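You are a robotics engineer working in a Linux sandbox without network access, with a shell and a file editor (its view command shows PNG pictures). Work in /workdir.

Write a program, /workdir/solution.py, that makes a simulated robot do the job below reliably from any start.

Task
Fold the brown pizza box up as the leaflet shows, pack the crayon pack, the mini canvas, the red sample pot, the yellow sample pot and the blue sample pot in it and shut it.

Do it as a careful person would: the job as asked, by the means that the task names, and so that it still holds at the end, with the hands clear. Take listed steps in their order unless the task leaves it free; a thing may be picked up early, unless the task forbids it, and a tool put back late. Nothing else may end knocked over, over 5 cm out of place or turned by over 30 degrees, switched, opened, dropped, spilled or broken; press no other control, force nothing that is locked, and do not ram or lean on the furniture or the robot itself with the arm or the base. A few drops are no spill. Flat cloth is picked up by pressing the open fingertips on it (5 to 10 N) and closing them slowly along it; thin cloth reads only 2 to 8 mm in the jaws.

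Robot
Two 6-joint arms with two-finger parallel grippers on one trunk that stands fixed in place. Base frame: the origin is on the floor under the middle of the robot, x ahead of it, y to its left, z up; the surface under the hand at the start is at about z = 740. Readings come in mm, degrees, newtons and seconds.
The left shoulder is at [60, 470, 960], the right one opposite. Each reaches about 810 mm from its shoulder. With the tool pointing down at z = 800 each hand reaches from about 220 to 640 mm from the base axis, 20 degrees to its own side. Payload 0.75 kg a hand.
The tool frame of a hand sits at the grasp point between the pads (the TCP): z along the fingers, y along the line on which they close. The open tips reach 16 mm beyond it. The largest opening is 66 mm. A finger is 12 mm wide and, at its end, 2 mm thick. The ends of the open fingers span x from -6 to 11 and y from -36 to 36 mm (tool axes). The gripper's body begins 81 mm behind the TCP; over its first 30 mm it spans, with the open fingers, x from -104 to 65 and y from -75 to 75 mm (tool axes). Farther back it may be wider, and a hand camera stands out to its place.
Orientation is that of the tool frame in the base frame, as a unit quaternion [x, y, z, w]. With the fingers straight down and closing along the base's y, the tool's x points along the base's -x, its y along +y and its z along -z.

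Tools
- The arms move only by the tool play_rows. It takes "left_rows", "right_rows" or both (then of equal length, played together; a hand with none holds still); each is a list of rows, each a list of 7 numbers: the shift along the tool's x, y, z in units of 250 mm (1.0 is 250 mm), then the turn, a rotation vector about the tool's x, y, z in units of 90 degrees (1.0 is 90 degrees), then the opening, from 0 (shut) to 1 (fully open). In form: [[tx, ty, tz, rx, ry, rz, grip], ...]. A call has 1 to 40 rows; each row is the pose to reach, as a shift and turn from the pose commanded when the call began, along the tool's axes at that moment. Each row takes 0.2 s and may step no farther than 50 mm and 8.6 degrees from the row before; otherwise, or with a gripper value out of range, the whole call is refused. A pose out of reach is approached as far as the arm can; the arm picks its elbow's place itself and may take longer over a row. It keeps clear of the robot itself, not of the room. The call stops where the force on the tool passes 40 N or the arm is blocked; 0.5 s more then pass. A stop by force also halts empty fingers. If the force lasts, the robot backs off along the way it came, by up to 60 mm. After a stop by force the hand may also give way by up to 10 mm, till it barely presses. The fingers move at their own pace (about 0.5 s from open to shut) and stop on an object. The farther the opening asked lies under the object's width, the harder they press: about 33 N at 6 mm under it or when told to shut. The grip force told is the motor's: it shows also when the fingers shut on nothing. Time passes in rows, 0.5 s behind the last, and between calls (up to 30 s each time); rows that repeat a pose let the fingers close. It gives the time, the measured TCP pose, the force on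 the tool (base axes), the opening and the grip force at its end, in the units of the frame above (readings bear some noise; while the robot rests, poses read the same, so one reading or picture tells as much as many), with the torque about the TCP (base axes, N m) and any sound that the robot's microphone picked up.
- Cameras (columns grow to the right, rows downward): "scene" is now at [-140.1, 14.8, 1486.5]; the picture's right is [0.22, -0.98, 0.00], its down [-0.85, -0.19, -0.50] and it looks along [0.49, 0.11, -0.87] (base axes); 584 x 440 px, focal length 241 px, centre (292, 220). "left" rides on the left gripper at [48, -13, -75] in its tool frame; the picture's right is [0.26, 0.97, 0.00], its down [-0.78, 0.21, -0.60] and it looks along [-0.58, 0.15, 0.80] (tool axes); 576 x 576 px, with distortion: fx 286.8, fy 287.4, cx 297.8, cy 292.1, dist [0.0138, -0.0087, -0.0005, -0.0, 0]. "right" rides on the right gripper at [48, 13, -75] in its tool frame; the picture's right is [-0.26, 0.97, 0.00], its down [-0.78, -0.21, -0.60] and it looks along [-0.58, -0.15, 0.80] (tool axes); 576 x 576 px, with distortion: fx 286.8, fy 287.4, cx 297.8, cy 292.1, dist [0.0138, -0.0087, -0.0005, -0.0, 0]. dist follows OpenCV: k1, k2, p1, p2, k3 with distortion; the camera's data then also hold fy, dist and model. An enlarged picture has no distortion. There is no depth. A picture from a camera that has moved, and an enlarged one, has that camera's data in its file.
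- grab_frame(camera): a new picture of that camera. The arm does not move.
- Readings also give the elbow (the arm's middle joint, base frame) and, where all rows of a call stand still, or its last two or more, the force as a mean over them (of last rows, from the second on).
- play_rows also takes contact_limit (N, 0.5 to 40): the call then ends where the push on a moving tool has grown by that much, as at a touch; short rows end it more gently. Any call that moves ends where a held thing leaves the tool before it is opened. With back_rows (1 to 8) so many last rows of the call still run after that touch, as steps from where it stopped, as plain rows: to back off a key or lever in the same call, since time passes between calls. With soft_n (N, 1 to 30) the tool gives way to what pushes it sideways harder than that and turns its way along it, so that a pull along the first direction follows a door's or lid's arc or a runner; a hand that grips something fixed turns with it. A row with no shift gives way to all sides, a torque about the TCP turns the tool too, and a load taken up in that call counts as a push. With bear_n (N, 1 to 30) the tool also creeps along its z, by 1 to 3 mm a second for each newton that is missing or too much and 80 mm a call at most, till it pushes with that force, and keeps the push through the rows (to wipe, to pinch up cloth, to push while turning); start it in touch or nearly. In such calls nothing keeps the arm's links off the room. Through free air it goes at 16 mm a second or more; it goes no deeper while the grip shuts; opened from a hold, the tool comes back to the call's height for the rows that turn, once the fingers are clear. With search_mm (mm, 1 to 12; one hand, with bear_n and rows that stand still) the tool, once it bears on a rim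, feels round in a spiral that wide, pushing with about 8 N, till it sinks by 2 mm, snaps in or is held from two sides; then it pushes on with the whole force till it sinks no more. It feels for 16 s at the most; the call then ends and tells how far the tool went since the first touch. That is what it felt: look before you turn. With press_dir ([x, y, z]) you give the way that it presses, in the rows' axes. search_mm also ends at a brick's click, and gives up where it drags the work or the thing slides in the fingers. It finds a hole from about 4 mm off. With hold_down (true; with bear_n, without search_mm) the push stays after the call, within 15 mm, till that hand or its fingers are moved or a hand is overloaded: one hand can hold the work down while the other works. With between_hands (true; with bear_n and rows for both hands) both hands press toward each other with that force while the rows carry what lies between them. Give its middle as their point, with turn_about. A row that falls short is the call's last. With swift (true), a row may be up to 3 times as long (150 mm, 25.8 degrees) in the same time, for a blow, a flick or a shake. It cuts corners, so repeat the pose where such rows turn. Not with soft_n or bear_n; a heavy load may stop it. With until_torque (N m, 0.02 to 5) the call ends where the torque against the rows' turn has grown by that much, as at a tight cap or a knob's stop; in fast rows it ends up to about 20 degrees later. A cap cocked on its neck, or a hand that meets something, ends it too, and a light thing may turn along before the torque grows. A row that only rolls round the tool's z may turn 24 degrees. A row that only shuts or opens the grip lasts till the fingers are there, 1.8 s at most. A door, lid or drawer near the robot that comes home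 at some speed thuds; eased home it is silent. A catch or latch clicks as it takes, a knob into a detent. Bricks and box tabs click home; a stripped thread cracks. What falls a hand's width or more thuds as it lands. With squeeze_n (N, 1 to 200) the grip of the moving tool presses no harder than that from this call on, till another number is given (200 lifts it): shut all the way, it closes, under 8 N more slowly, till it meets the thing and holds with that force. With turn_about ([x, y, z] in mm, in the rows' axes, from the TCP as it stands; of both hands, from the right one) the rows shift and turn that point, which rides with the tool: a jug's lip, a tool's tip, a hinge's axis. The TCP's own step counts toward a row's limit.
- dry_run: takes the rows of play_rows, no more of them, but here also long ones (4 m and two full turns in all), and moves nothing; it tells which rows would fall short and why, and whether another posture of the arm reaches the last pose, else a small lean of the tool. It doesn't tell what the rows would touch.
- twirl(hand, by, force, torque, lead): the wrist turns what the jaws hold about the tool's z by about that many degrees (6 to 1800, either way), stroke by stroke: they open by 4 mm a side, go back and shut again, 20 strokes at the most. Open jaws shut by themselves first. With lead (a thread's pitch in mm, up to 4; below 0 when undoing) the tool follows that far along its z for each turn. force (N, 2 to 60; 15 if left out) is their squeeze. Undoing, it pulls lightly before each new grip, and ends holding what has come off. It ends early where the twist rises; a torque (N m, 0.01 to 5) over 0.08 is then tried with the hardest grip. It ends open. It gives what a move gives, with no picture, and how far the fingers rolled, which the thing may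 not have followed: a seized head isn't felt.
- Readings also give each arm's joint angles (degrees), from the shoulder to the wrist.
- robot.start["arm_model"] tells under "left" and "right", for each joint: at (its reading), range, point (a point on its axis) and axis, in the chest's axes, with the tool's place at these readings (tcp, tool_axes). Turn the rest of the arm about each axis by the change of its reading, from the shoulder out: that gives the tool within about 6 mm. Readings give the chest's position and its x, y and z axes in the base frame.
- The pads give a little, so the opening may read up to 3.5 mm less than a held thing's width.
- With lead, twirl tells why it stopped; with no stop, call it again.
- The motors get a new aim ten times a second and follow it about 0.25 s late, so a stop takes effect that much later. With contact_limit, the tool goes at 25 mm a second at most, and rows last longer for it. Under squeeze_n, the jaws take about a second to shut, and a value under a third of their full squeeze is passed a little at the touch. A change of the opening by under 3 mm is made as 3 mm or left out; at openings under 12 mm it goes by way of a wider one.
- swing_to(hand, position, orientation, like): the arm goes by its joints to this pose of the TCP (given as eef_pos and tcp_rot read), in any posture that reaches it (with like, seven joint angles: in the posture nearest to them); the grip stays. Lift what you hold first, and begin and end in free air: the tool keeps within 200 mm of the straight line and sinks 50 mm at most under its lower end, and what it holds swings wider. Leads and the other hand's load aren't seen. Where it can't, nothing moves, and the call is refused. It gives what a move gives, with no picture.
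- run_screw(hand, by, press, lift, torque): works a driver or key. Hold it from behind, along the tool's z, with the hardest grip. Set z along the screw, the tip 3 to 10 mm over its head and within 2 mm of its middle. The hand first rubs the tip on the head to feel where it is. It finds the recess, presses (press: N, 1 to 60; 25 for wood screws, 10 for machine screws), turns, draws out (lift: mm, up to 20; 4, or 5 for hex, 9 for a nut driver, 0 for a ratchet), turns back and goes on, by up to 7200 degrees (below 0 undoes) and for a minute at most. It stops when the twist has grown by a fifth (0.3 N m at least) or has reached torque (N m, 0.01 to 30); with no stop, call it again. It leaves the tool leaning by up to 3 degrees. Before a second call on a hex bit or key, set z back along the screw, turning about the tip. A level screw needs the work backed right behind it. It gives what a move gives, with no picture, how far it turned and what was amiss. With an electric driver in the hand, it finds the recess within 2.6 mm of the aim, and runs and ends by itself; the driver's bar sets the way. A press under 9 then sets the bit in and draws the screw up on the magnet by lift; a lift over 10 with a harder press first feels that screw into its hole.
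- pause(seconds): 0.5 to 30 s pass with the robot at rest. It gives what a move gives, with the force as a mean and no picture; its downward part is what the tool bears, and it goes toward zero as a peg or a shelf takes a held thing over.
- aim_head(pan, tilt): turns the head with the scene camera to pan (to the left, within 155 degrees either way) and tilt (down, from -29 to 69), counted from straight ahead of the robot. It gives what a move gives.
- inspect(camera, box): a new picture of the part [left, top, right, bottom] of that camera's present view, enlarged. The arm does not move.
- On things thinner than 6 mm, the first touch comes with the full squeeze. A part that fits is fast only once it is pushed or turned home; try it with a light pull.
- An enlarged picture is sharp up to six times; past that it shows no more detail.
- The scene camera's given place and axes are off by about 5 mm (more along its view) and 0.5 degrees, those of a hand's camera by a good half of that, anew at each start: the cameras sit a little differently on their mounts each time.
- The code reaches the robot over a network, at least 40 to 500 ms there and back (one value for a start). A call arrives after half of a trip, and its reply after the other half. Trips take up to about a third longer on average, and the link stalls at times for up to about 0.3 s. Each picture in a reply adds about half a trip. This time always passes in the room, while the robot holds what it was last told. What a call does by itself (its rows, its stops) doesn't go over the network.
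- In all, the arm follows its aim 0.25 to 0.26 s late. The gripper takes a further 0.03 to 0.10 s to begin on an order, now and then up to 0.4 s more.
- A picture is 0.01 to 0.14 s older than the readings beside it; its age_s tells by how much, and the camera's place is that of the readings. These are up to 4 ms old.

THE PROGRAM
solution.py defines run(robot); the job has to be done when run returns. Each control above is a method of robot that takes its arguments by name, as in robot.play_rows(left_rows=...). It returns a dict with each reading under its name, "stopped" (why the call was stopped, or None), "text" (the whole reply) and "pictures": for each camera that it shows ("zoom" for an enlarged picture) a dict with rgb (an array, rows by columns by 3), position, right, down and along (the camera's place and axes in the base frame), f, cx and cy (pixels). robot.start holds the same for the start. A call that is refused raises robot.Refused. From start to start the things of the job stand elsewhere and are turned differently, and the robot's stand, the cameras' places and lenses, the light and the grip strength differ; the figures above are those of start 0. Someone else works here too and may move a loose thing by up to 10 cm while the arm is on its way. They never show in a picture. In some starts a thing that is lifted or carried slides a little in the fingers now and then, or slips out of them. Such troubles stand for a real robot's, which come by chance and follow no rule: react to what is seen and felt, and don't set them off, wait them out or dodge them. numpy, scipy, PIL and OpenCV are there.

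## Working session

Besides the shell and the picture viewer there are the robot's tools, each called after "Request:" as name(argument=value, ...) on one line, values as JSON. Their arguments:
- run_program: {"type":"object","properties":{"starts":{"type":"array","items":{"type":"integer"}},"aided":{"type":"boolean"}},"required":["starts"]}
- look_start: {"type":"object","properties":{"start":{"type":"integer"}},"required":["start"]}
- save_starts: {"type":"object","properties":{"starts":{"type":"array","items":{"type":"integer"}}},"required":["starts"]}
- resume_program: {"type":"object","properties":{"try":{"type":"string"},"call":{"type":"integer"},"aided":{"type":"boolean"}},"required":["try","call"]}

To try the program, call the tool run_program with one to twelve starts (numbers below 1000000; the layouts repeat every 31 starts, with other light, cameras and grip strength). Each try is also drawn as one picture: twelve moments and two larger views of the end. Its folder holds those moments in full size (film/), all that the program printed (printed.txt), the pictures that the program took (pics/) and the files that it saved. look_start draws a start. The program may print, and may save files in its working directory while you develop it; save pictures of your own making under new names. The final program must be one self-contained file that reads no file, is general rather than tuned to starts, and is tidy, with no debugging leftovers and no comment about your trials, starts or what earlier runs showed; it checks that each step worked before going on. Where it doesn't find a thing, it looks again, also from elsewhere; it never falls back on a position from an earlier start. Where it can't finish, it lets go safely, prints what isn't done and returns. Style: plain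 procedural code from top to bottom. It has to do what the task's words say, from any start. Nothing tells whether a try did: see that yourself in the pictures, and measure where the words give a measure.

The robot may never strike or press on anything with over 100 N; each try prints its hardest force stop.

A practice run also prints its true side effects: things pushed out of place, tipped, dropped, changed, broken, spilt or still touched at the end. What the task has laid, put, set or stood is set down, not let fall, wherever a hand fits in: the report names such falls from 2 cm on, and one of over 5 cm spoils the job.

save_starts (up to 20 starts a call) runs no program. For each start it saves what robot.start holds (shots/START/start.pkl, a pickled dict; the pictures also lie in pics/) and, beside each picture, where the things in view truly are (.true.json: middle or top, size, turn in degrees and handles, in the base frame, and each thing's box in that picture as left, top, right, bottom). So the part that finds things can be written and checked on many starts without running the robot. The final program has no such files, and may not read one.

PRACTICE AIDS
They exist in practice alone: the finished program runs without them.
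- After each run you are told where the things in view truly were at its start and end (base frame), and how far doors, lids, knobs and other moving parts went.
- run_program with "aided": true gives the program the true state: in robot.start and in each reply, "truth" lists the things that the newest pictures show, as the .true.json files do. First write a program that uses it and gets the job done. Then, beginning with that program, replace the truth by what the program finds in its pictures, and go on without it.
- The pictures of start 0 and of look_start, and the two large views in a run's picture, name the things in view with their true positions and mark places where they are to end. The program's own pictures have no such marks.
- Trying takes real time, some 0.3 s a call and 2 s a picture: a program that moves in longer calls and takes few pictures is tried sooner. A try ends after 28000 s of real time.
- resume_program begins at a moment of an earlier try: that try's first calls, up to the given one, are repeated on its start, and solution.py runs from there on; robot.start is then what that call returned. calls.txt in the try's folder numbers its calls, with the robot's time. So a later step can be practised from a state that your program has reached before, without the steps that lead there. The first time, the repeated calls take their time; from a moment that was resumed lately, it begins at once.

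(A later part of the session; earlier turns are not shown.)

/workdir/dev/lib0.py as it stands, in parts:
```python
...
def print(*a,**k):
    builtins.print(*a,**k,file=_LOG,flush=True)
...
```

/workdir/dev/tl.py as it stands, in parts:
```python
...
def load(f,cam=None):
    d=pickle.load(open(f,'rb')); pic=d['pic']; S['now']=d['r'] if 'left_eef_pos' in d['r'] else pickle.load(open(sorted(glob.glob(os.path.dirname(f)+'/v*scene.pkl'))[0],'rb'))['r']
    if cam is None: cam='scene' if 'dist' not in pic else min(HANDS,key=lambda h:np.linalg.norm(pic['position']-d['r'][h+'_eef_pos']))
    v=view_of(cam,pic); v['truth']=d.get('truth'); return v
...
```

```bash
cd /workdir; cat dev/d_cal.py dev/e_things.py dev/dbg2.py dev/tl.py dev/e30.py
```

```text
# ---------------------------------------------------------------- finding the blank, calibration

PARK = {'left': (vec(290, 560, 990), DOWN), 'right': (vec(290, -450, 990), DOWN)}


def at_box(u, v, z=0.):
    box = S['box']
    return rz(box['yaw']) @ vec(u, v, z) + [box['x'], box['y'], TABLE]


def along_box(u, v, z=0.):
    return rz(S['box']['yaw']) @ vec(u, v, z)


def park(hand):
    jump(hand, *PARK[hand], 66)


def find_blank():
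    """Find the flat blank with the scene camera. Gives an enlarged view of it."""
    for attempt in range(3):
        S['whole'] = grab('scene')
        S['box'] = search_card(S['whole'], dict(x=400., y=100., yaw=0.), range(-180, 180, 4))
        view = enlarge(np.concatenate(card_shapes(S['box'])))
        S['box'] = search_card(view, S['box'], range(-4, 5), 25, 0.8)
        view['match'] = match_freely(view, S['box'], (10, 6, 3, 3))
        if view['match']:
            return view
        call('aim_head', pan=15 * (attempt - 0.5) * 2, tilt=52)
    raise GiveUp('the flat box is not to be seen')


def viewpoints(hand):
    """Poses, as unlike each other as may be, from which the hand's camera sees much of the blank."""
    random = np.random.default_rng(0)
    rim = rim_in_place(S['box'])[0]
    foot = max(490, rim[:, 0].max() + 10)
    found = []
    for _ in range(3000):
        p = vec(random.uniform(280, 480), S['box']['y'] + random.uniform(-350, 300), TABLE + random.uniform(130, 260))
        target = at_box(random.uniform(-60, 60), random.uniform(-80, 200))
        R = frame(target - p, rz(random.uniform(0, 360)) @ vec(1, 0, 0)) @ ry(15)
        q = inverse(hand, p, R)
        if joint_room(q) < 10 or q[4] < 15 or abs(q[3]) > 60 or abs(q[5]) > 125 or R[2, 2] > -0.6:
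            continue
        body = np.concatenate(hand_shapes(p, R, 66))
        if body[:, 0].min() > 200 and body[:, 2].min() > TABLE + 95 and (body[:, 0] - 0.55 * (body[:, 2] - TABLE)).max() < foot - 25:
            found.append(q)
        if len(found) == 80:
            break
    chosen = found[:1]
    while len(chosen) < min(12, len(found)):
        chosen.append(max(found, key=lambda q: min(np.linalg.norm((q - c) * [2, 2, 2, 1, 1, 0.6]) for c in chosen)))
    return sorted(chosen[:7], key=lambda q: q[5]) + chosen[7:]


def match_from_hand(view):
    """Match the blank in a picture from a hand whose pose may be far off."""
    box = S['box']
    seen = search_card(view, box, range(-10, 11, 2), 70, 2.5)
    swing = rz(box['yaw'] - seen['yaw'])
    view['R'], view['t'] = swing @ view['R'], swing @ (view['t'] - [seen['x'], seen['y'], 0]) + [box['x'], box['y'], 0]
    view['match'] = match_freely(view, box, (20, 14, 9, 6, 3, 3))
    return view['match']


def adjust(views):
    """Fit the blank's place, the cameras' mounts and the joints' offsets to all views at once."""
    cameras = ('scene',) + HANDS

    def unpack(x):
        return dict(zip(POSE, x)), dict(zip(HANDS, x[3:15].reshape(2, 6))), dict(zip(cameras, x[15:].reshape(3, 6)))

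    def residuals(x):
        box, offset, mount = unpack(x)
        points = rim_in_place(box)[0]
        for view in views:
            locate(view, offset, mount)
        return np.concatenate([misfit(view, points, view['match']) * (3 if view['camera'] == 'scene' else 1) for view in views])
    x = np.concatenate([[S['box'][k] for k in POSE]] + [S['offset'][h] for h in HANDS] + [S['mount'][c] for c in cameras])
    prior = np.r_[x[:3], np.zeros(30)]
    spread = np.r_[50, 50, 10, [2.] * 12, [0.4] * 3, [5.] * 3, ([0.25] * 3 + [3.] * 3) * 2]
    for scale in (30, 5, 2, 1.5):
        x, _, r = solve(residuals, x, prior, spread, scale, 2)
    before = S['offset']
    S['box'], S['offset'], S['mount'] = unpack(x)
    for h in HANDS:
        S['aim'][h] = S['aim'][h] + S['offset'][h] - before[h]
    return np.median(abs(r))


def calibrate():
    """Learn where the hands and cameras truly are from pictures of the flat blank."""
    for attempt in range(3):
        views = [find_blank()]
        for hand in HANDS:
            good = 0
            for q in viewpoints(hand):
                jump(hand, *forward(hand, q))
                view = grab(hand)
                ok = match_from_hand(view)
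                log('view', hand, q, view['expected'], ok and len(ok[0]))
                if ok:
                    views.append(view)
                    good += 1
                    if good in (1, 3):
                        adjust(views)
                if good == 7:
                    break
            park(hand)
            if good < 4:
                break
        else:
            last = enlarge(np.concatenate(card_shapes(S['box'])))
            error = adjust(views)
            locate(last, S['offset'], S['mount'])
            match = match_edges(last, S['box'], 4)
            still = (abs(misfit(last, rim_in_place(S['box'])[0], match)) < 1).sum() / max(1, last['expected'])
            log('calibrated', error, still, S['box'], S['offset'], S['mount'])
            if error < 1.2 and still > 0.7:
                return
    raise GiveUp('the cameras do not agree on where the box lies')
# ---------------------------------------------------------------- the things, the leaflet and the table

GREY, GREEN, TEAL, CARDBOARD = (0, 0), (-0.35, -0.1), (-0.9, 0.05), (0.25, -0.35)
RED, ORANGE, YELLOW, BLUE, VIOLET = (0.7, 0.05), (0.45, -0.4), (0.15, -0.7), (-0.25, 0.6), (0.15, 0.55)
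STRIPES = [(x - 3.2, x + 3.2, -39, 17, hue) for x, hue in
           zip(np.linspace(-17, 17, 6), (RED, ORANGE, YELLOW, (-0.5, -0.3), BLUE, VIOLET))]
THINGS = {
    'crayon pack': dict(size=(50, 92, 17), look=(50, 92, GREEN, STRIPES)),
    'mini canvas': dict(size=(51, 76, 16), look=(57, 82, GREY, [
        (-25.5, 25.5, -38, 38, (0.55, -0.35)), (-25.5, 25.5, -18, -2, (-0.55, 0)), (-25.5, 25.5, -2, 24, (0.2, -0.55))])),
    'red sample pot': dict(size=(34, 34, 19), look=(30, 30, GREY, [(10.7, RED)])),
    'yellow sample pot': dict(size=(34, 34, 19), look=(30, 30, GREY, [(10.7, YELLOW)])),
    'blue sample pot': dict(size=(34, 34, 19), look=(30, 30, GREY, [(10.7, BLUE)]))}
LEAFLET = dict(size=(180, 420, 265), lean=0.53, drawn_at=45.,
               look=(110, 400, GREY, [(-40, 40, -137, -69, CARDBOARD), (-30, 30, 62, 144, CARDBOARD)]))


def is_round(name):
    return 'pot' in name


def print_of(look, cell):
    """Hues (log red over green, log blue over green) of a print: a ground with discs and rectangles on it."""
    width, length, ground, patches = look
    x, y = [(np.arange(4 * round(size / cell)) - 2 * round(size / cell) + 0.5) * cell / 4 for size in (width, length)]
    x, y = np.meshgrid(x, y, indexing='ij')
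    hues = np.tile(np.float32(ground), x.shape + (1,))
    for *shape, hue in patches:
        hues[np.hypot(x, y) < shape[0] if len(shape) == 1 else (x > shape[0]) & (x < shape[1]) & (y > shape[2]) & (y < shape[3])] = hue
    return cv2.GaussianBlur(cv2.resize(hues, None, fx=0.25, fy=0.25, interpolation=cv2.INTER_AREA), (0, 0), 0.7)


def find_print(view, look, z, middle, within, turns, cell, allowed=None):
    """Where on a level plane the picture is most like a print. Gives the likeness, the place and the turn."""
    if 'hues' not in view:
        logs = np.log(view['rgb'] + 12)
        view['hues'] = np.dstack([logs[..., 0] - logs[..., 1], logs[..., 2] - logs[..., 1]])
    wanted = print_of(look, cell)
    count = int(within / cell)
    xs, ys = [(np.arange(size + 2 * count) - count - (size - 1) / 2) * cell for size in wanted.shape[:2]]
    grid = np.stack(np.meshgrid(xs, ys, [0.], indexing='ij'), -1)[:, :, 0]
    shifts = np.stack(np.meshgrid(*[np.arange(-count, count + 1) * cell] * 2, [0.], indexing='ij'), -1)[:, :, 0]
    origin, best = vec(middle[0], middle[1], z), (0., vec(*middle[:2]), 0.)
    for yaw in turns:
        pixels = project(view, grid @ rz(yaw).T + origin)
        hues = sample(view['hues'], pixels, 0) if cell > 2.5 else sample(view['hues'], pixels)
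        hues[sample(view['hidden'], pixels, 1) > 0] = 0
        score = cv2.matchTemplate(hues, wanted, cv2.TM_CCOEFF_NORMED)
        score *= np.clip(cv2.matchTemplate(hues, wanted, cv2.TM_CCOEFF) / wanted.var((0, 1)).sum() / wanted[..., 0].size / 0.12, 0, 1)
        places = shifts @ rz(yaw).T + origin
        if allowed:
            score *= allowed(places)
        i, j = np.unravel_index(score.argmax(), score.shape)
        if score[i, j] > best[0]:
            best = float(score[i, j]), places[i, j, :2], float(yaw)
    return best


def distance_to(name, place, points):
    """How far level points lie outside a thing that stands at this place."""
    local = (points[..., :2] - place[:2]) @ rz(place[2])[:2, :2]
    half = vec(*THINGS[name]['size'][:2]) / 2
    if is_round(name):
        return np.linalg.norm(local, axis=-1) - half[0]
    beyond = abs(local) - half
    return np.linalg.norm(np.maximum(beyond, 0), axis=-1) + np.minimum(beyond.max(-1), 0)


def spot(view, name, middle, within, lift=0., others=()):
    """A thing's x, y and turn, or None if it is not seen within that distance of the middle."""
    look, z = THINGS[name]['look'], TABLE + THINGS[name]['size'][2] + lift

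    def allowed(places):
        return np.all([distance_to(other, place, places) > 8 for other, place in others], axis=0)
    turns = [0.] if is_round(name) else np.arange(0, 360, 10.)
    score, at, yaw = find_print(view, look, z, middle, within, turns, 2 if is_round(name) else 3, allowed if others else None)
    for step, cell in ((2.5, 1.5), (0.7, 0.6)):
        score, at, yaw = find_print(view, look, z, at, 3 * cell, [0.] if is_round(name) else yaw + step * np.arange(-3, 4), cell)
    S['score'] = score
    return vec(*at, yaw) if score > (0.85 if is_round(name) else 0.7) else None


def find_leaflet(view):
    """The middle of the leaflet's foot and its turn, from the two drawings in its bottom row."""
    z = TABLE + LEAFLET['drawn_at']
    score, at, yaw = find_print(view, LEAFLET['look'], z, (650, 200), 330, np.arange(-16, 17, 2.), 4)
    score, at, yaw = find_print(view, LEAFLET['look'], z, at, 8, yaw + np.arange(-2, 2.1, 0.5), 2)
    S['score'] = score
    return vec(*(at - rz(yaw)[:2, 0] * LEAFLET['drawn_at'] * LEAFLET['lean']), yaw) if score > 0.6 else None


def find_table(view):
    """The table's near edge (x) and right edge (y), or the limit of what is seen of it."""
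    def edge(light, seen, positions, default):
        step = np.where(seen[4:] & seen[:-4], np.log((light[4:] + 5) / (light[:-4] + 5)), 0)
        step = np.percentile(step, 65, axis=1)
        return positions[2:-2][step.argmax()] if step.max() > 0.3 else default
    xs, ys = np.arange(250, 600, 2.), np.arange(-600, S['box']['y'] - 100, 2.)
    light, seen = from_above(view, view['light'], xs, ys)
    right = edge(light.T, seen.T, ys, -400.)
    xs, ys = np.arange(150, S['box']['x'], 2.), np.arange(right + 10, right + 800, 4.)
    light, seen = from_above(view, view['light'], xs, ys)
    return max(edge(light, seen, xs, 0.), xs[(seen.mean(1) > 0.4).argmax()] - 8), right
import pickle, builtins, zlib
np.set_printoptions(precision=2, suppress=True, linewidth=220)
_LOG = []
def log(*a):
    if not _LOG: _LOG.append(open('log.txt', 'a'))
    builtins.print(f"#{S.get('calls',0)} {S['now']['time_s']:.0f}s", *[({k: np.round(v, 2) if not isinstance(v, float) else round(float(v), 1) for k, v in x.items()} if isinstance(x, dict) else round(float(x), 2) if isinstance(x, float) else x) for x in a], file=_LOG[0], flush=True)
def hook(name, r):
    S['calls'] = S.get('calls', 0) + 1
    if r.get('truth'):
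        S['truth'] = {t['name'].replace('brown pizza box', 'box'): t for t in r['truth']}
        S.setdefault('all', {}).update(S['truth'])
    if r.get('stopped'): log('  STOP', r['stopped'][:150])
    for l in r.get('text', '').split('\n'):
        if any(w in l for w in ('sound', 'heard', 'out of reach', 'click', 'thud', 'kept', 'short')): log('  >>', l[:200])
    for c, pic in (r.get('pictures') or {}).items():
        if name: pickle.dump(dict(pic=pic, r={k: v for k, v in S['now'].items() if k not in ('pictures', 'truth')}, truth=S.get('truth'), all=S.get('all'),
                         S={k: S.get(k) for k in ('offset', 'mount', 'box', 'table', 'leaflet', 'items')}), open(f"v{S['calls']:04d}_{c}.pkl", 'wb'))
def st(h, tag=''):
    p, R = pose(h); a, A = aim(h); r = S['now']
    log(tag, h[0], 'p', p.round(1), 'err', (p - a).round(1), 'tipz', round(p[2] + 16 * R[2, 2] - TABLE, 1), 'F', np.array(r[h + '_ft_force']), 'g', r[h + '_grip_width'], r[h + '_grasp_force'])
import pickle,glob,json,sys,os
from PIL import Image
for f in ('a_base','b_move','c_see','d_cal','e_things'): exec(open(f'/workdir/dev/{f}.py').read())
np.set_printoptions(precision=2,suppress=True,linewidth=200)
poses=np.load('/workdir/dev/poses.npy')
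def fresh(): S.update(offset={h:np.zeros(6) for h in HANDS},mount={c:np.zeros(6) for c in HANDS+('scene',)})
def load(f,cam=None):
    d=pickle.load(open(f,'rb')); pic=d['pic']; S['now']=d['r'] if 'left_eef_pos' in d['r'] else pickle.load(open(sorted(glob.glob(os.path.dirname(f)+'/v*scene.pkl'))[0],'rb'))['r']
    if cam is None: cam='scene' if 'dist' not in pic else min(HANDS,key=lambda h:np.linalg.norm(pic['position']-d['r'][h+'_eef_pos']))
    v=view_of(cam,pic); v['truth']=d.get('truth'); return v
def draw(v,box=None,m=None,gam=.7):
    im=(255*(np.clip(v['rgb'],0,255)/255)**gam).astype(np.uint8).copy()
    cs,_=cv2.findContours(v['hidden'],cv2.RETR_LIST,cv2.CHAIN_APPROX_NONE); cv2.drawContours(im,cs,-1,(0,120,255),1)
    if box:
        for s in card_shapes(box):
            if ((s-v['t'])@v['R'][:,2]).min()>10: cv2.polylines(im,[np.round(project(v,s)*8).astype(np.int32)],True,(255,0,0),1,cv2.LINE_AA,3)
    if m is not None:
        for p in m[2]: cv2.circle(im,(int(round(p[0])),int(round(p[1]))),1,(0,255,0),-1)
    return im
def sheet(ims,cols=4,w=430,name='a'):
    ims=[cv2.resize(i,(w,int(i.shape[0]*w/i.shape[1])),interpolation=cv2.INTER_AREA) for i in ims]; H=max(i.shape[0] for i in ims)
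    out=np.zeros((H*((len(ims)+cols-1)//cols),w*min(cols,len(ims)),3),np.uint8)
    for k,i in enumerate(ims): out[k//cols*H:k//cols*H+i.shape[0],k%cols*w:k%cols*w+w]=i
    Image.fromarray(out).save(f'/workdir/pics/{name}.png')
S['aim']={h:np.zeros(6) for h in HANDS}
def run(robot):
    start_motion(robot); hook('',robot.start); t0=time.time(); c0=time.process_time()
    for h in HANDS: park(h)
    calibrate()
    log('true',S['all']['box']['centre'],S['all']['box']['yaw'],time.time()-t0,time.process_time()-c0)
    enlarge(block((230,720),(-400,100),(TABLE,)),0); enlarge(block((230,760),(-400,800),(TABLE,)),0); enlarge(block((480,700),(-150,500),(TABLE,)),0)
    for h,c in(('left',at_box(60,200)),('right',vec(400,-60,TABLE))):
        if h=='right': break
        R=DOWN; jump(h,c+80*UP,R); move(h,(c+25*UP,R,0),step=10)
        for f in(0,3,6,10): move(h,(c+17*UP,R,0,-f*UP),step=4); st(h,f)
        move(h,(c+80*UP,R,66))
```

```bash
cd /workdir; for f in f1 f2 f3 f4 f5 f6 e26 dbg; do echo "#### $f"; cat dev/$f.py; done
```

```text
#### f1
sin=lambda a:np.sin(np.radians(a)); cos=lambda a:np.cos(np.radians(a))
def tip(p,R,side=0,g=0,push=None):
    """TCP pose and opening that put one fingertip at p."""
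    return p-R@vec(3,side*g/2,16),R,g,push
def away(h,p): return unit((p-shoulder(h))*[1,1,0])
def pin(h,c,tilt=30,force=18,toward=None):
    r=away(h,c) if toward is None else toward
    R=frame(sin(tilt)*r-cos(tilt)*UP,r*(1 if h=='right' else -1))
    jump(h,*tip(c+70*UP,R)); move(h,tip(c+12*UP,R),tip(c-1*UP,R),tip(c-1*UP,R,push=-force*UP),step=8,squeeze_n=200); st(h,'pin')
def unpin(h):
    p,R=pose(h); move(h,(p+2*UP,R),(p+70*UP,R),step=12)
def drag(h,goal,at=(0,30)):
    c=B(*at); pin(h,c,0,12); p,R=aim(h)
    d=vec(goal[0]-S['box'][0],goal[1]-S['box'][1],0)
    move(h,(p+d*1.04,R,0,-12*UP+4*unit(d)),step=8); unpin(h); look()
def plough(h,H,n,L,s,lean=8,top=155,N=5,skew=0):
    R=turn(np.cross(UP,n)*-lean)@frame(-UP*cos(skew)+Bd(0,-1)*sin(skew),s*n)
    def at(x,z,f=None): return tip(H+x*n+z*UP,R,-s,66,f)
    def arc(a,r,f=None): return at(-r*cos(a),r*sin(a),f)
    jump(h,*at(-L-8,40)); move(h,at(-L-8,10),at(-L-8,-2,-2*UP),step=6); st(h,'down')
    move(h,at(-L,-2,-2*UP+n),at(-L+2,-2,-2*UP+N*n),step=3); st(h,'edge'); ang()
    for a in(10,25,45):
        move(h,arc(a,L-2,N*(cos(a)*n-sin(a)*UP)),step=4); st(h,f'arc{a}'); ang()
    for x,z in((-20,36),(0,36),(18,30),(30,20),(-36*cos(top),36*sin(top)+2)):
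        move(h,at(x,z),step=6); st(h,f'{x,z}'); ang()
    move(h,at(18,30),at(-20,40),at(-25,65),step=10); look()
def insist(h,point,most=14,times=3):
    """Lean on until the hand has got to the point."""
    p,R,g=point[:3]; extra=np.zeros(3)
    for k in range(times):
        extra=extra+p-pose(h)[0]; extra*=min(1,most/max(1e-6,np.linalg.norm(extra)))
        move(h,(p+extra,R,g),step=4)
def over(h,H,n,s,skew,top=152):
    R=frame(-UP*cos(skew)+Bd(0,-1)*sin(skew),s*n)
    def at(x,z,f=None): return tip(H+x*n+z*UP,R,-s,66,f)
    jump(h,*at(-28,80)); move(h,at(-28,38),at(0,36),at(18,30),at(-34*cos(top),34*sin(top)+1),step=8)
    insist(h,at(-34*cos(top),34*sin(top)+1)); st(h); ang('over')
    move(h,at(18,30),at(-20,38),at(-20,80),step=12); ang('rest')
def ear(h,su,sv,s,skew=22,end=22):
    O=B(91*su,92.2*sv); a=Bd(-su,0); b=Bd(0,-sv)
    R=frame(-UP*cos(skew)+b*sin(skew),s*a)
    def outer(x,y,g,z=13): return tip(O+x*a+y*b+z*UP,R,-s,g)
    def inner(x,y,g,z=13): return tip(O+x*a+y*b+z*UP,R,s,g)
    jump(h,*outer(-27,-45,66,75)); move(h,outer(-27,-45,66,70),outer(-27,-45,66))
    for w in(outer(0,-47,66),outer(18,-43,60),outer(33,-30,55),outer(42,-10,30),outer(42,-10,0),inner(42,-10,60),inner(42,12,49),inner(32,30,36),inner(end,40,end+1.5)):
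        move(h,w,step=8); ang()
    st(h); call('pause',seconds=3); zoom(O,250)
    move(h,inner(32,30,40),inner(42,12,50),inner(42,-12,55),inner(42,-12,55,75),step=12); look()
#### f2
WATCH=('front wall','top','inner','right front ear','right side')
def ang(tag=''):
    T = S['all']; b = T.get('box')
    log(f"#{S['calls']}", tag, b and (b['centre'][:2], b['yaw'], b['tilt']), T.get('box lid',{}).get('centre'), {k[4:]: t['now'] for k, t in T.items() if 'now' in t and any(w in k for w in WATCH)})
def sidelift(h,H,n,m,r,w,s,N=8,top=48,follow=.2,grow=12):
    """n: inward across the hinge, m: the way of the push along the hinge, w: half width"""
    ax=np.cross(UP,n)
    def at(a,out=0,dz=0,f=None):
        R=turn(ax*a*follow)@turn(np.cross(UP,m)*-np.interp(a,[12,40],[6,6+grow]))@frame(-UP,s*m)
        return tip(H+r*(-cos(a)*n+sin(a)*UP)-(w+out)*m+dz*UP,R,-s,66,f)
    jump(h,*at(0,6,30)); move(h,at(0,6,6),at(0,6,-1,-5*UP),step=6)
    move(h,at(0,0,0,-3*UP+2*m),at(0,0,0,-2*UP+N*m),at(0,0,0,N*m),step=3); st(h,'edge'); ang()
    for a in(1,14,24,33,40,top):
        move(h,at(a,0,0,N*m+1.5*(cos(a)*UP+sin(a)*n)),step=4,rest=False); ang(a)
    st(h); call('pause',seconds=2)
    move(h,at(top,14),at(top,14,50)); look()
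#### f3
def steer(h,point,guess=None,gain=.6,most=16,near=2.0,times=3,step=6):
    """Go to a point against a load, learning the push that it takes."""
    p,R,g=point[:3]; f=S['push'][h] if guess is None else guess
    for k in range(times):
        why=move(h,(p,R,g,f),step=step)
        miss=p+16*R[:,2]-(pose(h)[0]+16*pose(h)[1][:,2])
        if why or np.linalg.norm(miss)<near: break
        f=f+gain*miss; f*=min(1,most/np.linalg.norm(f))
    return why
def raise_flap(h,H,n,L,s,skew_dir,skew,top,lean=5.5,N=9,name=None):
    ax=np.cross(UP,n); R0=frame(-UP*cos(skew)+skew_dir*sin(skew),s*n)
    def at(x,z,f=None,t=lean): return tip(H+x*n+z*UP,turn(ax*-t)@R0,-s,66,f)
    def arc(a,r,f=None): return at(-r*cos(a),r*sin(a),f,max(0,lean-.5*a) if a>99 else lean-.0*a)
    for k in range(4):
        jump(h,*at(-L-7,35)); move(h,at(-L-7,8),at(-L-7,-1,-5*UP),step=6)
        move(h,at(-L,0,-3*UP+2*n),at(-L,0,-2*UP+N*n),at(-L,0,N*n),step=3); st(h,'edge')
        move(h,*[arc(a,L,N*(cos(a)*n-sin(a)*UP)*np.interp(a,[16,45],[1,.5])+1.5*UP) for a in(2,8,16,30,45)],step=4); ang('lift')
        if A(name)>25: break
        move(h,at(-L-12,40)); look()
    r=L-14
    move(h,at(-20,r,None,2),at(0,r,None,0),at(r*.5,r*.85,None,0),at(-r*cos(top),r*sin(top)+1,-3*UP*(top>120),0),step=7); call('pause',seconds=2); ang('over'); st(h)
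    move(h,at(r*.5,r*.85,None,0),at(-25,r+2,None,0),at(-28,80,None,0),step=10); look()
def tip_now(h,side):
    p,R=pose(h); return p+R@vec(3,side*opening(h)/2,16)
def lean_for(h,d):
    """Lead the joints' friction for a motion along d."""
    p,R=aim(h); S['lean'][h]=np.clip((inverse(h,p+d,R,S['aim'][h][4]<0)-S['aim'][h])/.02,-1,1)
def fine():
    T=S['all']; b=np.array(T['box']['centre'][:2]); l=np.array(T['box lid']['centre'][:2])
    S['box']=vec(*b,heading(l-b)-90)
def feel_edge(h,E,n,R,side,gap=3.5):
    """Slide a fingertip over the table to the card's edge near E."""
    def at(x,z,f=None): return tip(E+x*n+z*UP,R,side,66,f)
    jump(h,*at(-gap,40)); move(h,at(-gap,12),at(-gap,4),at(-gap,-1,-3*UP),step=10); seq=[tip_now(h,side)]
    for k in range(5):
        S['aim'][h]=joints(h); p,Q=pose(h); lean_for(h,n)
        move(h,(p,Q,66,10*n-4.5*UP),step=3); seq.append(tip_now(h,side))
        if (seq[-1]-seq[-2])@n<.6 and seq[-1][2]<seq[0][2]+.5: break
    log('feel',*[np.r_[(q-E)@n,q[2]-TABLE] for q in seq])
    S['aim'][h]=joints(h); lean_for(h,n)
    return seq[-1]
def fold(h,H,n,L,s,skew_dir,skew,top,name=None,N=9,hold=2):
    ax=np.cross(UP,n); R0=frame(-UP*cos(skew)+skew_dir*sin(skew),s*n); R=turn(ax*-6)@R0
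    for k in range(4):
        E=feel_edge(h,H-L*n,n,R,-s); H1=E+L*n; Q=pose(h)[1]
        def arc(a,f): return tip(H1-L*cos(a)*n+L*sin(a)*UP,Q,-s,66,f)
        move(h,arc(0,N*n-2*UP),*[arc(a,N*(cos(a)*n-sin(a)*UP)*np.interp(a,[16,45],[1,.6])+1.5*UP) for a in(2,8,16,30,45)],step=4); ang('lift')
        r=np.linalg.norm(tip_now(h,-s)-H1); log('radius',r-L)
        if A(name)>25: break
        move(h,tip(H-(L+12)*n+40*UP,R,-s,66)); look()
    r=L-14
    def at(x,z,f=None): return tip(H1+x*n+z*UP,R0,-s,66,f)
    way=[at(-20,r),at(0,r)]+[at(-r*cos(a),r*sin(a)+1,-3*UP*(a>120)) for a in np.linspace(115,top,3)]
    move(h,*way,step=7); steer(h,way[-1],most=10); call('pause',seconds=hold); ang('over'); st(h)
    move(h,at(r*.6,r*.85),at(-25,r+2),at(-28,80),step=10); look()
#### f4
def crease(h,H,n,s,z=12,hold=2):
    R0=frame(-UP,s*n)
    def at(x,z,f=None): return tip(H+x*n+z*UP,R0,-s,66,f)
    jump(h,*at(-35,80)); move(h,at(-35,30),at(0,30),at(20,24),at(30,16,-3*UP),at(33,z,-3*UP),step=7); call('pause',seconds=hold); ang('flat'); st(h)
    move(h,at(20,28),at(-25,32),at(-28,80),step=10); look()
def shut():
    h='right'; R=frame(-UP,Bd(0,1))
    jump(h,*tip(B(0,-92.2,110),R,0,40)); move(h,tip(B(0,-92.2,70),R,0,40),tip(B(0,-92.2,26),R,0,40)); move(h,tip(B(0,-92.2,26),R,0,0),squeeze_n=200); move(h,tip(B(0,-92.2,26),R,0,0,-10*UP)); look(); fine()
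    h='left'; H=B(0,94.6); n=Bd(0,-1); ax=np.cross(UP,n); m=Bd(1,0)
    R0=turn(ax*-28)@turn(np.cross(UP,m)*(A('left lid wing')-90)*.7)@frame(-UP,-m); off=87.5+15*cos(A('left lid wing'))
    def held(a,g,up=0): 
        Q=turn(ax*a); return tip(H+Q@(-170*n-off*m+15*UP-up*R0[:,2]),Q@R0,0,g)
    jump(h,*held(0,50,80)); move(h,held(0,50,50),held(0,50)); move(h,held(0,0))
    move(h,*[held(a,0) for a in(10,20,30,40,50,60,70)]); call('pause',seconds=2); ang('up')
    move(h,*[held(a,0) for a in(60,50,40,30,24)]); move(h,held(24,50)); move(h,held(24,50,50)); ang('let go')
    R0=frame(-UP,-m)
    def at(x,z,t,f=None): return tip(H+x*n+z*UP,turn(ax*-t)@R0,0,0,f)
    def back(a): return at(-205*cos(a)-5*sin(a),205*sin(a)-5*cos(a),48)
    def lid(a,t,f=None): return at(150*sin(a)-5*cos(a),53+150*cos(a)+5*sin(a),t,f)
    jump(h,*at(-280,170,48)); move(h,at(-280,20,48),at(-205,20,48),back(20),back(30)); ang('under')
    p,R=aim('right'); move(h,back(50),back(70),back(86)); call('pause',seconds=2); move(h,back(70),back(55),back(38),step=10); ang('set')
    move('right',(p,R,40)); move('right',(p+70*UP,R,40),(p+70*UP-70*Bd(0,1),R,0))
    R=frame(sin(35)*Bd(0,1)-cos(35)*UP,Bd(1,0)); move('right',tip(B(0,-130,80),R,0,66),tip(B(0,-115,25),R,0,66),tip(B(0,-101,25),R,0,66))
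    move(h,back(55),back(70),back(86),lid(15,45)); zoom(B(0,0,50),400)
    for a in (30,38,45,52,60,70,80,86):
        move(h,lid(a,np.interp(a,[30,80],[45,25])),step=8); ang(a)
        if a in(38,52,70): zoom(B(0,0,50),300)
    move(h,at(160,49,25,-5*UP+n),step=5); ang('press'); st(h); call('pause',seconds=5)
    p,R=pose(h); move(h,(p+20*UP,R),step=5); ang('up'); move(h,(p+120*UP,R)); look(); zoom(B(0,0,50),300)
    for k in range(3): call('pause',seconds=20); ang('later')
#### f5
SPOTS={'crayon pack':(-24,-31,50),'mini canvas':(-32,35,51),'red sample pot':(52,-38,34),'yellow sample pot':(56,12,34),'blue sample pot':(28,45,34)}
def pack():
    h='right'
    for name,(u,v,w) in SPOTS.items():
        look(); fine(); t=S['all'][name]; c=vec(*t['centre'][:2],TABLE); r=away(h,c); far=np.linalg.norm((c-shoulder(h))[:2])
        tilt=float(np.clip((far-540)*.4,0,35))
        a=r if 'pot' in name else rz(t['yaw'])@vec(0,1,0)
        a=a*np.sign(a@r); b=Bd(1,0)
        def tool(a): return frame(sin(tilt)*a-cos(tilt)*UP,np.cross(UP,a))
        R=tool(a); jump(h,*tip(c+90*UP,R,0,66)); move(h,tip(c+50*UP,R,0,66),tip(c+6*UP,R,0,66),step=10); move(h,tip(c+6*UP,R,0,0),squeeze_n=12); st(h,name)
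        z=tip_now(h,0)[2]-TABLE
        move(h,tip(c+90*UP,R,0,0)); Q=tool(b); g=B(u,v); move(h,tip(g+90*UP,Q,0,0),step=25); st(h); move(h,tip(g+30*UP,Q,0,0),tip(g+(z+1.6)*UP,Q,0,0),step=8); st(h)
        move(h,tip(g+(z+1.6)*UP,Q,0,w+7)); move(h,tip(g+100*UP,Q,0,w+7)); look(); t=S['all'][name]; log(name,rz(-S['box'][2])@(vec(*t['centre'])-B(0,0)),t['yaw'],t.get('tilt'))
    zoom(B(0,0),300)
#### f6
def lid_up():
    h='right'; R=frame(-UP,Bd(0,1))
    jump(h,*tip(B(0,-92.2,110),R,0,30)); move(h,tip(B(0,-92.2,70),R,0,30),tip(B(0,-92.2,30),R,0,30)); move(h,tip(B(0,-92.2,30),R,0,0),squeeze_n=200); move(h,tip(B(0,-92.2,30),R,0,0,-10*UP)); look(); fine()
    h='left'; H=B(0,94.6); n=Bd(0,-1); ax=np.cross(UP,n); m=Bd(1,0)
    R0=turn(ax*-28)@frame(-UP,-m); off=87.5
    def held(a,g,up=0): 
        Q=turn(ax*a); return tip(H+Q@(-170*n-off*m+15*UP-up*R0[:,2]),Q@R0,0,g)
    jump(h,*held(0,50,80)); move(h,held(0,50,50),held(0,50)); move(h,held(0,0))
    move(h,*[held(a,0) for a in(10,20,30,40,50,60,70)]); call('pause',seconds=1); ang('up')
    move(h,*[held(a,0) for a in(60,50,40,30,24)]); move(h,held(24,50)); move(h,held(24,50,50)); ang('let go')
    R0=frame(-UP,-m)
    def at(x,z,t,f=None): return tip(H+x*n+z*UP,turn(ax*-t)@R0,0,0,f)
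    def back(a): return at(-205*cos(a)-5*sin(a),205*sin(a)-5*cos(a),48)
    def lid(a,s,t=48): return at(s*sin(a)-3*cos(a),53+s*cos(a)+3*sin(a),t)
    jump(h,*at(-290,170,48)); move(h,at(-290,20,48),at(-205,20,48),back(20),back(30)); ang('under')
    p,R=aim('right'); move(h,back(50),back(70),back(86)); move(h,back(70),back(55),back(38),step=10); ang('set')
    move('right',(p,R,30)); move('right',(p+70*UP,R,30),(p+70*UP-70*Bd(0,1),R,0))
    R=frame(sin(45)*Bd(0,1)-cos(45)*UP,Bd(1,0)); move('right',tip(B(0,-130,80),R,0,66),tip(B(0,-115,35),R,0,66),tip(B(0,-100,35),R,0,66))
    move(h,back(55),back(70),back(86),lid(15,150))
    for a,s in ((30,140),(40,125),(50,110),(60,95),(67,85)):
        move(h,lid(a,s),step=8); ang(a)
    zoom(B(0,0,50),400)
def tuck():
    T=S['all']; n=Bd(0,-1); ax=np.cross(UP,n); m=Bd(1,0); H=vec(*T['box front wall']['centre'][:2],TABLE)-189*n
    def cage(phi,s,d,t,up=0,f=None,g=66):
        e=cos(phi)*n+sin(phi)*UP; k=sin(phi)*n-cos(phi)*UP
        R=turn(ax*t)@frame(-UP,-n)
        return tip(H+53*UP+s*e+d*k+up*UP,R,-1,g,f)
    def left(x,z,t=48): return tip(H+x*n+z*UP,turn(ax*-t)@frame(-UP,-m))
    h='right'; p,R=aim(h); move(h,(p+45*n,R),(p+55*n+120*UP,R)); jump(h,*cage(23,215,27,2,60)); move(h,cage(23,215,27,2,30),cage(23,208,27,2),step=8); ang('cage'); zoom(B(0,0,50),400)
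    move('left',left(40,110),left(-20,80),left(-15,38),left(-2,38),step=10); ang('behind')
    for w in((22,190,27,3),(21,172,27,4,0,-2*n),(16,172,27,9,0,-2*n),(13,172,26,11,0,-2*n-UP),(9,174,22,11,0,-n-2*UP),(7,196,18,10,0,-2*UP),(3,202,24,19,0,-2*UP),(-1.5,202,26,25,0,-4*UP)):
        move(h,cage(*w),step=5); ang(w[:2])
        if w[0] in(21,13,7): zoom(B(0,-40,50),300)
    p,R=pose(h); move(h,(p+15*UP,R),step=5); ang('up'); move(h,(p+100*UP+20*n,R)); ang('clear')
    move('left',left(3,38),step=2); ang('touch')
    for k in range(4): call('pause',seconds=5); ang()
    move('left',left(-30,38),left(-40,150)); look(); zoom(B(0,0,50),300)
#### e26
def tuck2(su=147,sl=177):
    T=S['all']; n=Bd(0,-1); ax=np.cross(UP,n); m=Bd(1,0); H=vec(*T['box front wall']['centre'][:2],TABLE)-186.7*n
    def cage(phi,s,d,f=None):
        e=cos(phi)*n+sin(phi)*UP; k=sin(phi)*n-cos(phi)*UP
        a=H+53*UP+su*e-1*k; b=H+53*UP+s*e+d*k; y=unit(a-b)
        R=frame(np.cross(y,ax)*np.sign(-np.cross(y,ax)[2]),y)
        return tip(b,R,-1,min(66,np.linalg.norm(a-b)),f)
    def left(x,z,t=48): return tip(H+x*n+z*UP,turn(ax*-t)@frame(-UP,-m))
    h='right'; S['carrying']=False
    for w in((22,192,27),(21,sl,28,-2*n),(16,sl,28,-2*n),(12,sl+1,27,-2*n-UP),(8,sl+2,20,-n-2*UP),(7,200,15,-2*UP),(3,208,2,-2*UP),(-1.5,210,-6,-4*UP)):
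        move(h,cage(*w),step=5); ang(w[:2]); st(h)
        if w[0] in(12,7): zoom(B(0,-40,50),300)
    p,R=pose(h); move(h,(p+15*UP,R),step=5); ang('up'); move(h,(p+100*UP+20*n,R)); ang('clear')
    move('left',left(6,38),step=2); ang('touch')
    for k in range(2): call('pause',seconds=5); ang()
    move('left',left(-30,38),left(-40,150)); look(); zoom(B(0,0,50),300)
WATCH=('lid','back wall')
def run(robot):
    start_motion(robot); hook('',robot.start); known(); resync(); look(); S['box']=vec(360,-24,-12); tuck2()
#### dbg


import pickle, builtins
np.set_printoptions(precision=1, suppress=True, linewidth=200)
_LOG = []
def log(*a):
    if not _LOG: _LOG.append(open('log.txt', 'a'))
    builtins.print(*a, file=_LOG[0], flush=True)
def hook(name, r):
    S['calls'] = S.get('calls', 0) + 1
    if r.get('truth'):
        S['truth'] = {t['name'].replace('brown pizza box', 'box'): t for t in r['truth']}
        S.setdefault('all', {}).update(S['truth'])
    if r.get('stopped'): log('  STOP', r['stopped'][:150])
    for l in r.get('text', '').split('\n'):
        if any(w in l for w in ('sound', 'heard', 'out of reach', 'click', 'thud', 'kept')): log('  >>', l[:200])
def st(h, tag=''):
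    p, R = pose(h); a, A = aim(h); r = S['now']
    log(f"#{S['calls']}", tag, h[0], 'p', p, 'err', p - a, 'dR', turn_of(R @ A.T), 'F', np.array(r[h + '_ft_force']), 'g', r[h + '_grip_width'], r[h + '_grasp_force'])
def ang(tag=''):
    T = S['truth']; b = T.get('box')
    log(f"#{S['calls']}", tag, 'box', b and (b['centre'], b['yaw'], b['tilt']), {k[4:]: t['now'] for k, t in T.items() if 'now' in t and abs(t['now']) > 0.5})
def keep(pic, name):
    pickle.dump(dict(pic=pic, r={k: v for k, v in S['now'].items() if k != 'pictures'}, truth=S.get('truth')), open(name + '.pkl', 'wb'))
    return pic
def grab(c, name=None):
    p = call('grab_frame', camera=c)['pictures'][c]
    return keep(p, name) if name else p
def zoom(P, size, name=None):
    if 'scene' not in S: S['scene'] = grab('scene')
    sc = S['scene']; d = P - sc['position']; z = d @ sc['along']; u, v = sc['cx'] + sc['f'] * (d @ sc['right']) / z, sc['cy'] + sc['f'] * (d @ sc['down']) / z
    w = size * sc['f'] / np.linalg.norm(d) / 2
    p = call('inspect', camera='scene', box=[int(u - w), int(v - w * .75), int(u + w), int(v + w * .75)])['pictures']['zoom']
    return keep(p, name) if name else p
def B(u, v, z=0):
    b = S['box']; return rz(b[2]) @ vec(u, v, z) + [b[0], b[1], TABLE]
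def Bd(u, v, z=0): return rz(S['box'][2]) @ vec(u, v, z)
def tbox():
    b = S['all'].get('box')
    if b: S['box'] = vec(b['centre'][0], b['centre'][1], b['yaw'])
def known():
    S['offset']['left']=vec(-0.14,0.34,-0.2,-0.14,0.39,0.62); S['offset']['right']=vec(1.95,-0.72,1.1,-3.09,-2.82,-1.2)
    for h in HANDS: S['aim'][h]=joints(h)
def look(tag='LOOK'):
    if 'scene' not in S: S['scene']=grab('scene')
    grab('scene'); ang(tag); tbox()
def A(name): return S['all']['box '+name]['now']
def resync(**push):
    for h in HANDS:
        S['push'][h]=push.get(h,0)*-UP; S['grip'][h]=opening(h); settle(h)
```

View /workdir/start0/pics/000_scene.png

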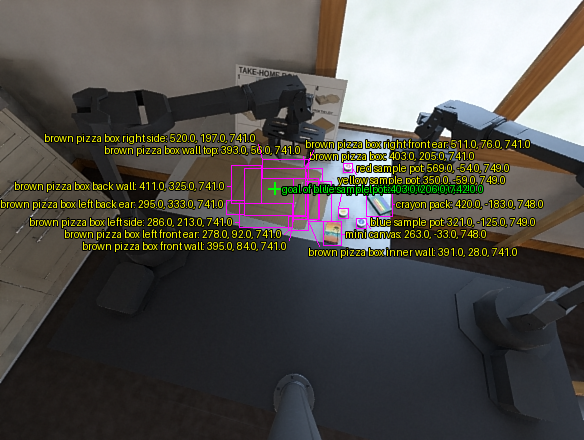

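```bash
cd /workdir; ls runs | tail -35 | tr '\n' ' '; ls pics | head -50 | tr '\n' ' '; ls shots/1 shots/1/pics; python3 - <<'E'
import json,glob
f=glob.glob('/workdir/shots/1/pics/*scene*.true.json')[0]
d=json.load(open(f))
for t in (d if isinstance(d,list) else d.get('things',d)): print(str(t)[:330])
E
cat dev/e25.py dev/e24.py dev/e23.py dev/e22.py dev/e21.py | head -70
```

```text
039_start1 040_start1 041_start1 042_start1 043_start1 044_start1 045_start1 046_start1 047_start1 048_start1 049_start1 050_start1 051_start1 052_start1 053_start1 054_start1 055_start1 056_start1 057_start1 058_start1 059_start1 060_start1 061_start1 062_start1 063_start1 064_start1 065_start1 066_start1 067_start1 068_start1 069_start1 070_start1 070_start16 070_start26 070_start28 a.png b.png leaf.png leaf2.png m0.png m12.png m24.png rect.png shots/1:
pics
start.pkl

shots/1/pics:
000_left.json
000_left.png
000_left.true.json
000_right.json
000_right.png
000_right.true.json
000_scene.json
000_scene.png
000_scene.true.json
{'name': 'brown pizza box', 'centre': [380.0, 59.0, 741.0], 'size': [182.0, 189.0, 2.0], 'yaw': -8.0, 'tilt': 0, 'foot_top_z': [740.0, 742.0], 'box': [210, 266, 269, 315]}
{'name': 'crayon pack', 'centre': [418.0, -220.0, 748.0], 'size': [50.0, 92.0, 17.0], 'yaw': -6.0, 'tilt': 0, 'foot_top_z': [740.0, 757.0], 'box': [302, 257, 328, 273]}
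{'name': 'brown pizza box inside', 'top': [380.0, 60.0, 742.0], 'size': [156.0, 156.0], 'yaw': -8.0}
{'name': 'mini canvas', 'centre': [317.0, -277.0, 748.0], 'size': [51.0, 76.0, 16.0], 'yaw': -21.0, 'tilt': 0, 'foot_top_z': [740.0, 756.0], 'box': [327, 276, 350, 294]}
{'name': 'red sample pot', 'centre': [566.0, -125.0, 749.0], 'size': [34.0, 34.0, 19.0], 'yaw': -114.0, 'tilt': 0, 'foot_top_z': [740.0, 759.0], 'box': [279, 236, 287, 245]}
{'name': 'yellow sample pot', 'centre': [537.0, -236.0, 749.0], 'size': [34.0, 34.0, 19.0], 'yaw': -144.0, 'tilt': 0, 'foot_top_z': [740.0, 759.0], 'box': [307, 237, 315, 245]}
{'name': 'blue sample pot', 'centre': [608.0, -263.0, 749.0], 'size': [34.0, 34.0, 19.0], 'yaw': -45.0, 'tilt': 0, 'foot_top_z': [740.0, 759.0], 'box': [309, 224, 316, 232]}
{'name': 'brown pizza box front wall', 'centre': [362.0, -61.0, 741.0], 'moves': 'turns', 'axis': [-0.99, 0.15, 0.0], 'pivot': [366.0, -35.0, 741.0], 'now': -0.0, 'shut_open': [90.0, 0.0], 'box': [268, 265, 284, 311]}
{'name': 'brown pizza box left side', 'centre': [264.0, 76.0, 741.0], 'moves': 'turns', 'axis': [0.15, 0.99, 0.0], 'pivot': [289.0, 72.0, 741.0], 'now': -0.0, 'shut_open': [90.0, 0.0], 'box': [208, 311, 268, 331]}
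{'name': 'brown pizza box wall top', 'centre': [358.0, -89.0, 741.0], 'moves': 'turns', 'axis': [-0.99, 0.15, 0.0], 'pivot': [358.0, -86.0, 741.0], 'now': -0.0, 'shut_open': [90.0, 0.0], 'box': [282, 266, 285, 310]}
{'name': 'brown pizza box left front ear', 'centre': [246.0, -44.0, 741.0], 'handles': [[253.0, -68.0, 741.0]], 'moves': 'turns', 'axis': [-0.99, 0.15, 0.0], 'pivot': [250.0, -15.0, 741.0], 'now': -0.0, 'shut_open': [90.0, 0.0], 'box': [267, 311, 286, 326]}
{'name': 'brown pizza box right side', 'centre': [495.0, 42.0, 741.0], 'moves': 'turns', 'axis': [-0.15, -0.99, 0.0], 'pivot': [470.0, 46.0, 741.0], 'now': 0.0, 'shut_open': [90.0, 0.0], 'box': [219, 255, 268, 268]}
{'name': 'brown pizza box inner wall', 'centre': [354.0, -116.0, 741.0], 'handles': [[351.0, -134.0, 741.0]], 'moves': 'turns', 'axis': [-0.99, 0.15, 0.0], 'pivot': [357.0, -91.0, 741.0], 'now': -0.0, 'shut_open': [90.0, 0.0], 'box': [283, 265, 301, 309]}
{'name': 'brown pizza box back wall', 'centre': [397.0, 178.0, 741.0], 'moves': 'turns', 'axis': [0.99, -0.15, 0.0], 'pivot': [393.0, 152.0, 741.0], 'now': -0.0, 'shut_open': [90.0, 0.0], 'box': [193, 269, 218, 316]}
{'name': 'brown pizza box right front ear', 'centre': [477.0, -78.0, 741.0], 'handles': [[470.0, -100.0, 741.0]], 'moves': 'turns', 'axis': [-0.99, 0.15, 0.0], 'pivot': [482.0, -49.0, 741.0], 'now': -0.0, 'shut_open': [90.0, 0.0], 'box': [268, 255, 284, 266]}
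{'name': 'brown pizza box left back ear', 'centre': [282.0, 195.0, 741.0], 'handles': [[295.0, 214.0, 741.0]], 'moves': 'turns', 'axis': [0.99, -0.15, 0.0], 'pivot': [277.0, 167.0, 741.0], 'now': 0.0, 'shut_open': [90.0, 0.0], 'box': [190, 315, 210, 331]}
WATCH=('lid','back wall')
def run(robot):
    start_motion(robot); hook('',robot.start); known(); resync(); look(); S['box']=vec(360,-28.5,-12); lid_up(); tuck()
WATCH=('lid','back wall')
def run(robot):
    start_motion(robot); hook('',robot.start); known(); resync(right=22); look(); fine()
    crease('left',B(-87.5,265),Bd(1,0),-1); crease('left',B(87.5,265),Bd(-1,0),1,z=10)
    jump('left',vec(400,330,900),DOWN); unpin('right'); pack()
WATCH=('lid','back wall')
def run(robot):
    start_motion(robot); hook('',robot.start); known(); resync(right=22); look(); fine()
    unpin('right'); look(); fine(); shut()
WATCH=('lid','back wall')
def run(robot):
    start_motion(robot); hook('',robot.start); known(); S['grip']['left']=0
    resync(left=3); look()
    S['box']=vec(360,-23,-12.0)
    h='left'; n=Bd(0,-1); ax=np.cross(UP,n); m=Bd(1,0)
    R0=frame(-UP,-m)
    def H(): return vec(*S['all']['box front wall']['centre'][:2],TABLE)-189*n
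    def at(x,z,t,f=None): return tip(H()+x*n+z*UP,turn(ax*-t)@R0,0,0,f)
    def state():
        T=S['all']; l=T['box lid']; f=T['box lid flap']; return f"{l['now']}/{f['centre'][2]-700:.0f}"
    p,R=aim('right'); move('right',(p+20*n,R),(p+40*n+100*UP,R))
    for hold in(1,4):
        move(h,at(165,60,25),at(165,49,25,-6*UP),step=6)
        for i in range(hold): call('pause',seconds=30)
        a=state(); p,R=pose(h); move(h,(p,R),step=4); move(h,(p+5*UP,R),step=3); move(h,at(150,190,25),step=25); log(hold,a,state())
        p,R=aim('right'); move('right',tip(H()+215*n+25*UP,R,0,66),tip(H()+198*n+25*UP,R,0,66),step=15); move('right',tip(H()+191*n+25*UP,R,0,66),step=1); log('touch',state(),S['all']['box front wall']['centre'])
        for i in range(4): call('pause',seconds=3); log(state())
        move('right',tip(H()+225*n+25*UP,R,0,66)); log('off',state())
WATCH=('lid','back wall')
def run(robot):
    start_motion(robot); hook('',robot.start); known(); S['grip']['left']=0
    resync(left=3); look()
    S['box']=vec(360,-23,-12.0)
    h='left'; H=B(0,94.6); n=Bd(0,-1); ax=np.cross(UP,n); m=Bd(1,0)
    R0=frame(-UP,-m)
    def at(x,z,t,f=None): return tip(H+x*n+z*UP,turn(ax*-t)@R0,0,0,f)
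    def state(tag):
        T=S['all']; l=T['box lid']; f=T['box lid flap']; t=tip_now(h,0)-H
        log(tag,'lid',l['now'],l['centre'],'flap',f['now'],f['centre'],'tip',np.r_[t@n,t[2]],'F',S['now']['left_ft_force'],S['now'].get('heard'))
    move(h,at(160,75,25),step=4); state('open')
    for x,F,fw,hold in((165,3,0,0),(165,6,0,0),(165,10,0,0),(165,15,0,0),(165,15,0,3),(165,6,3,0),(120,6,0,0),(165,20,0,0),(165,4,0,0)):
        move(h,at(x,60,25),at(x,49,25,-F*UP+fw*n),step=4); state(f'press {x} {F} {fw}')
        if hold: call('pause',seconds=hold)
        p,R=pose(h); move(h,(p,R),step=4); state('  unload'); move(h,(p+25*UP,R),step=5); state('  up'); call('pause',seconds=4); state('  later')
    zoom(B(0,-60,50),200); grab('right')
```

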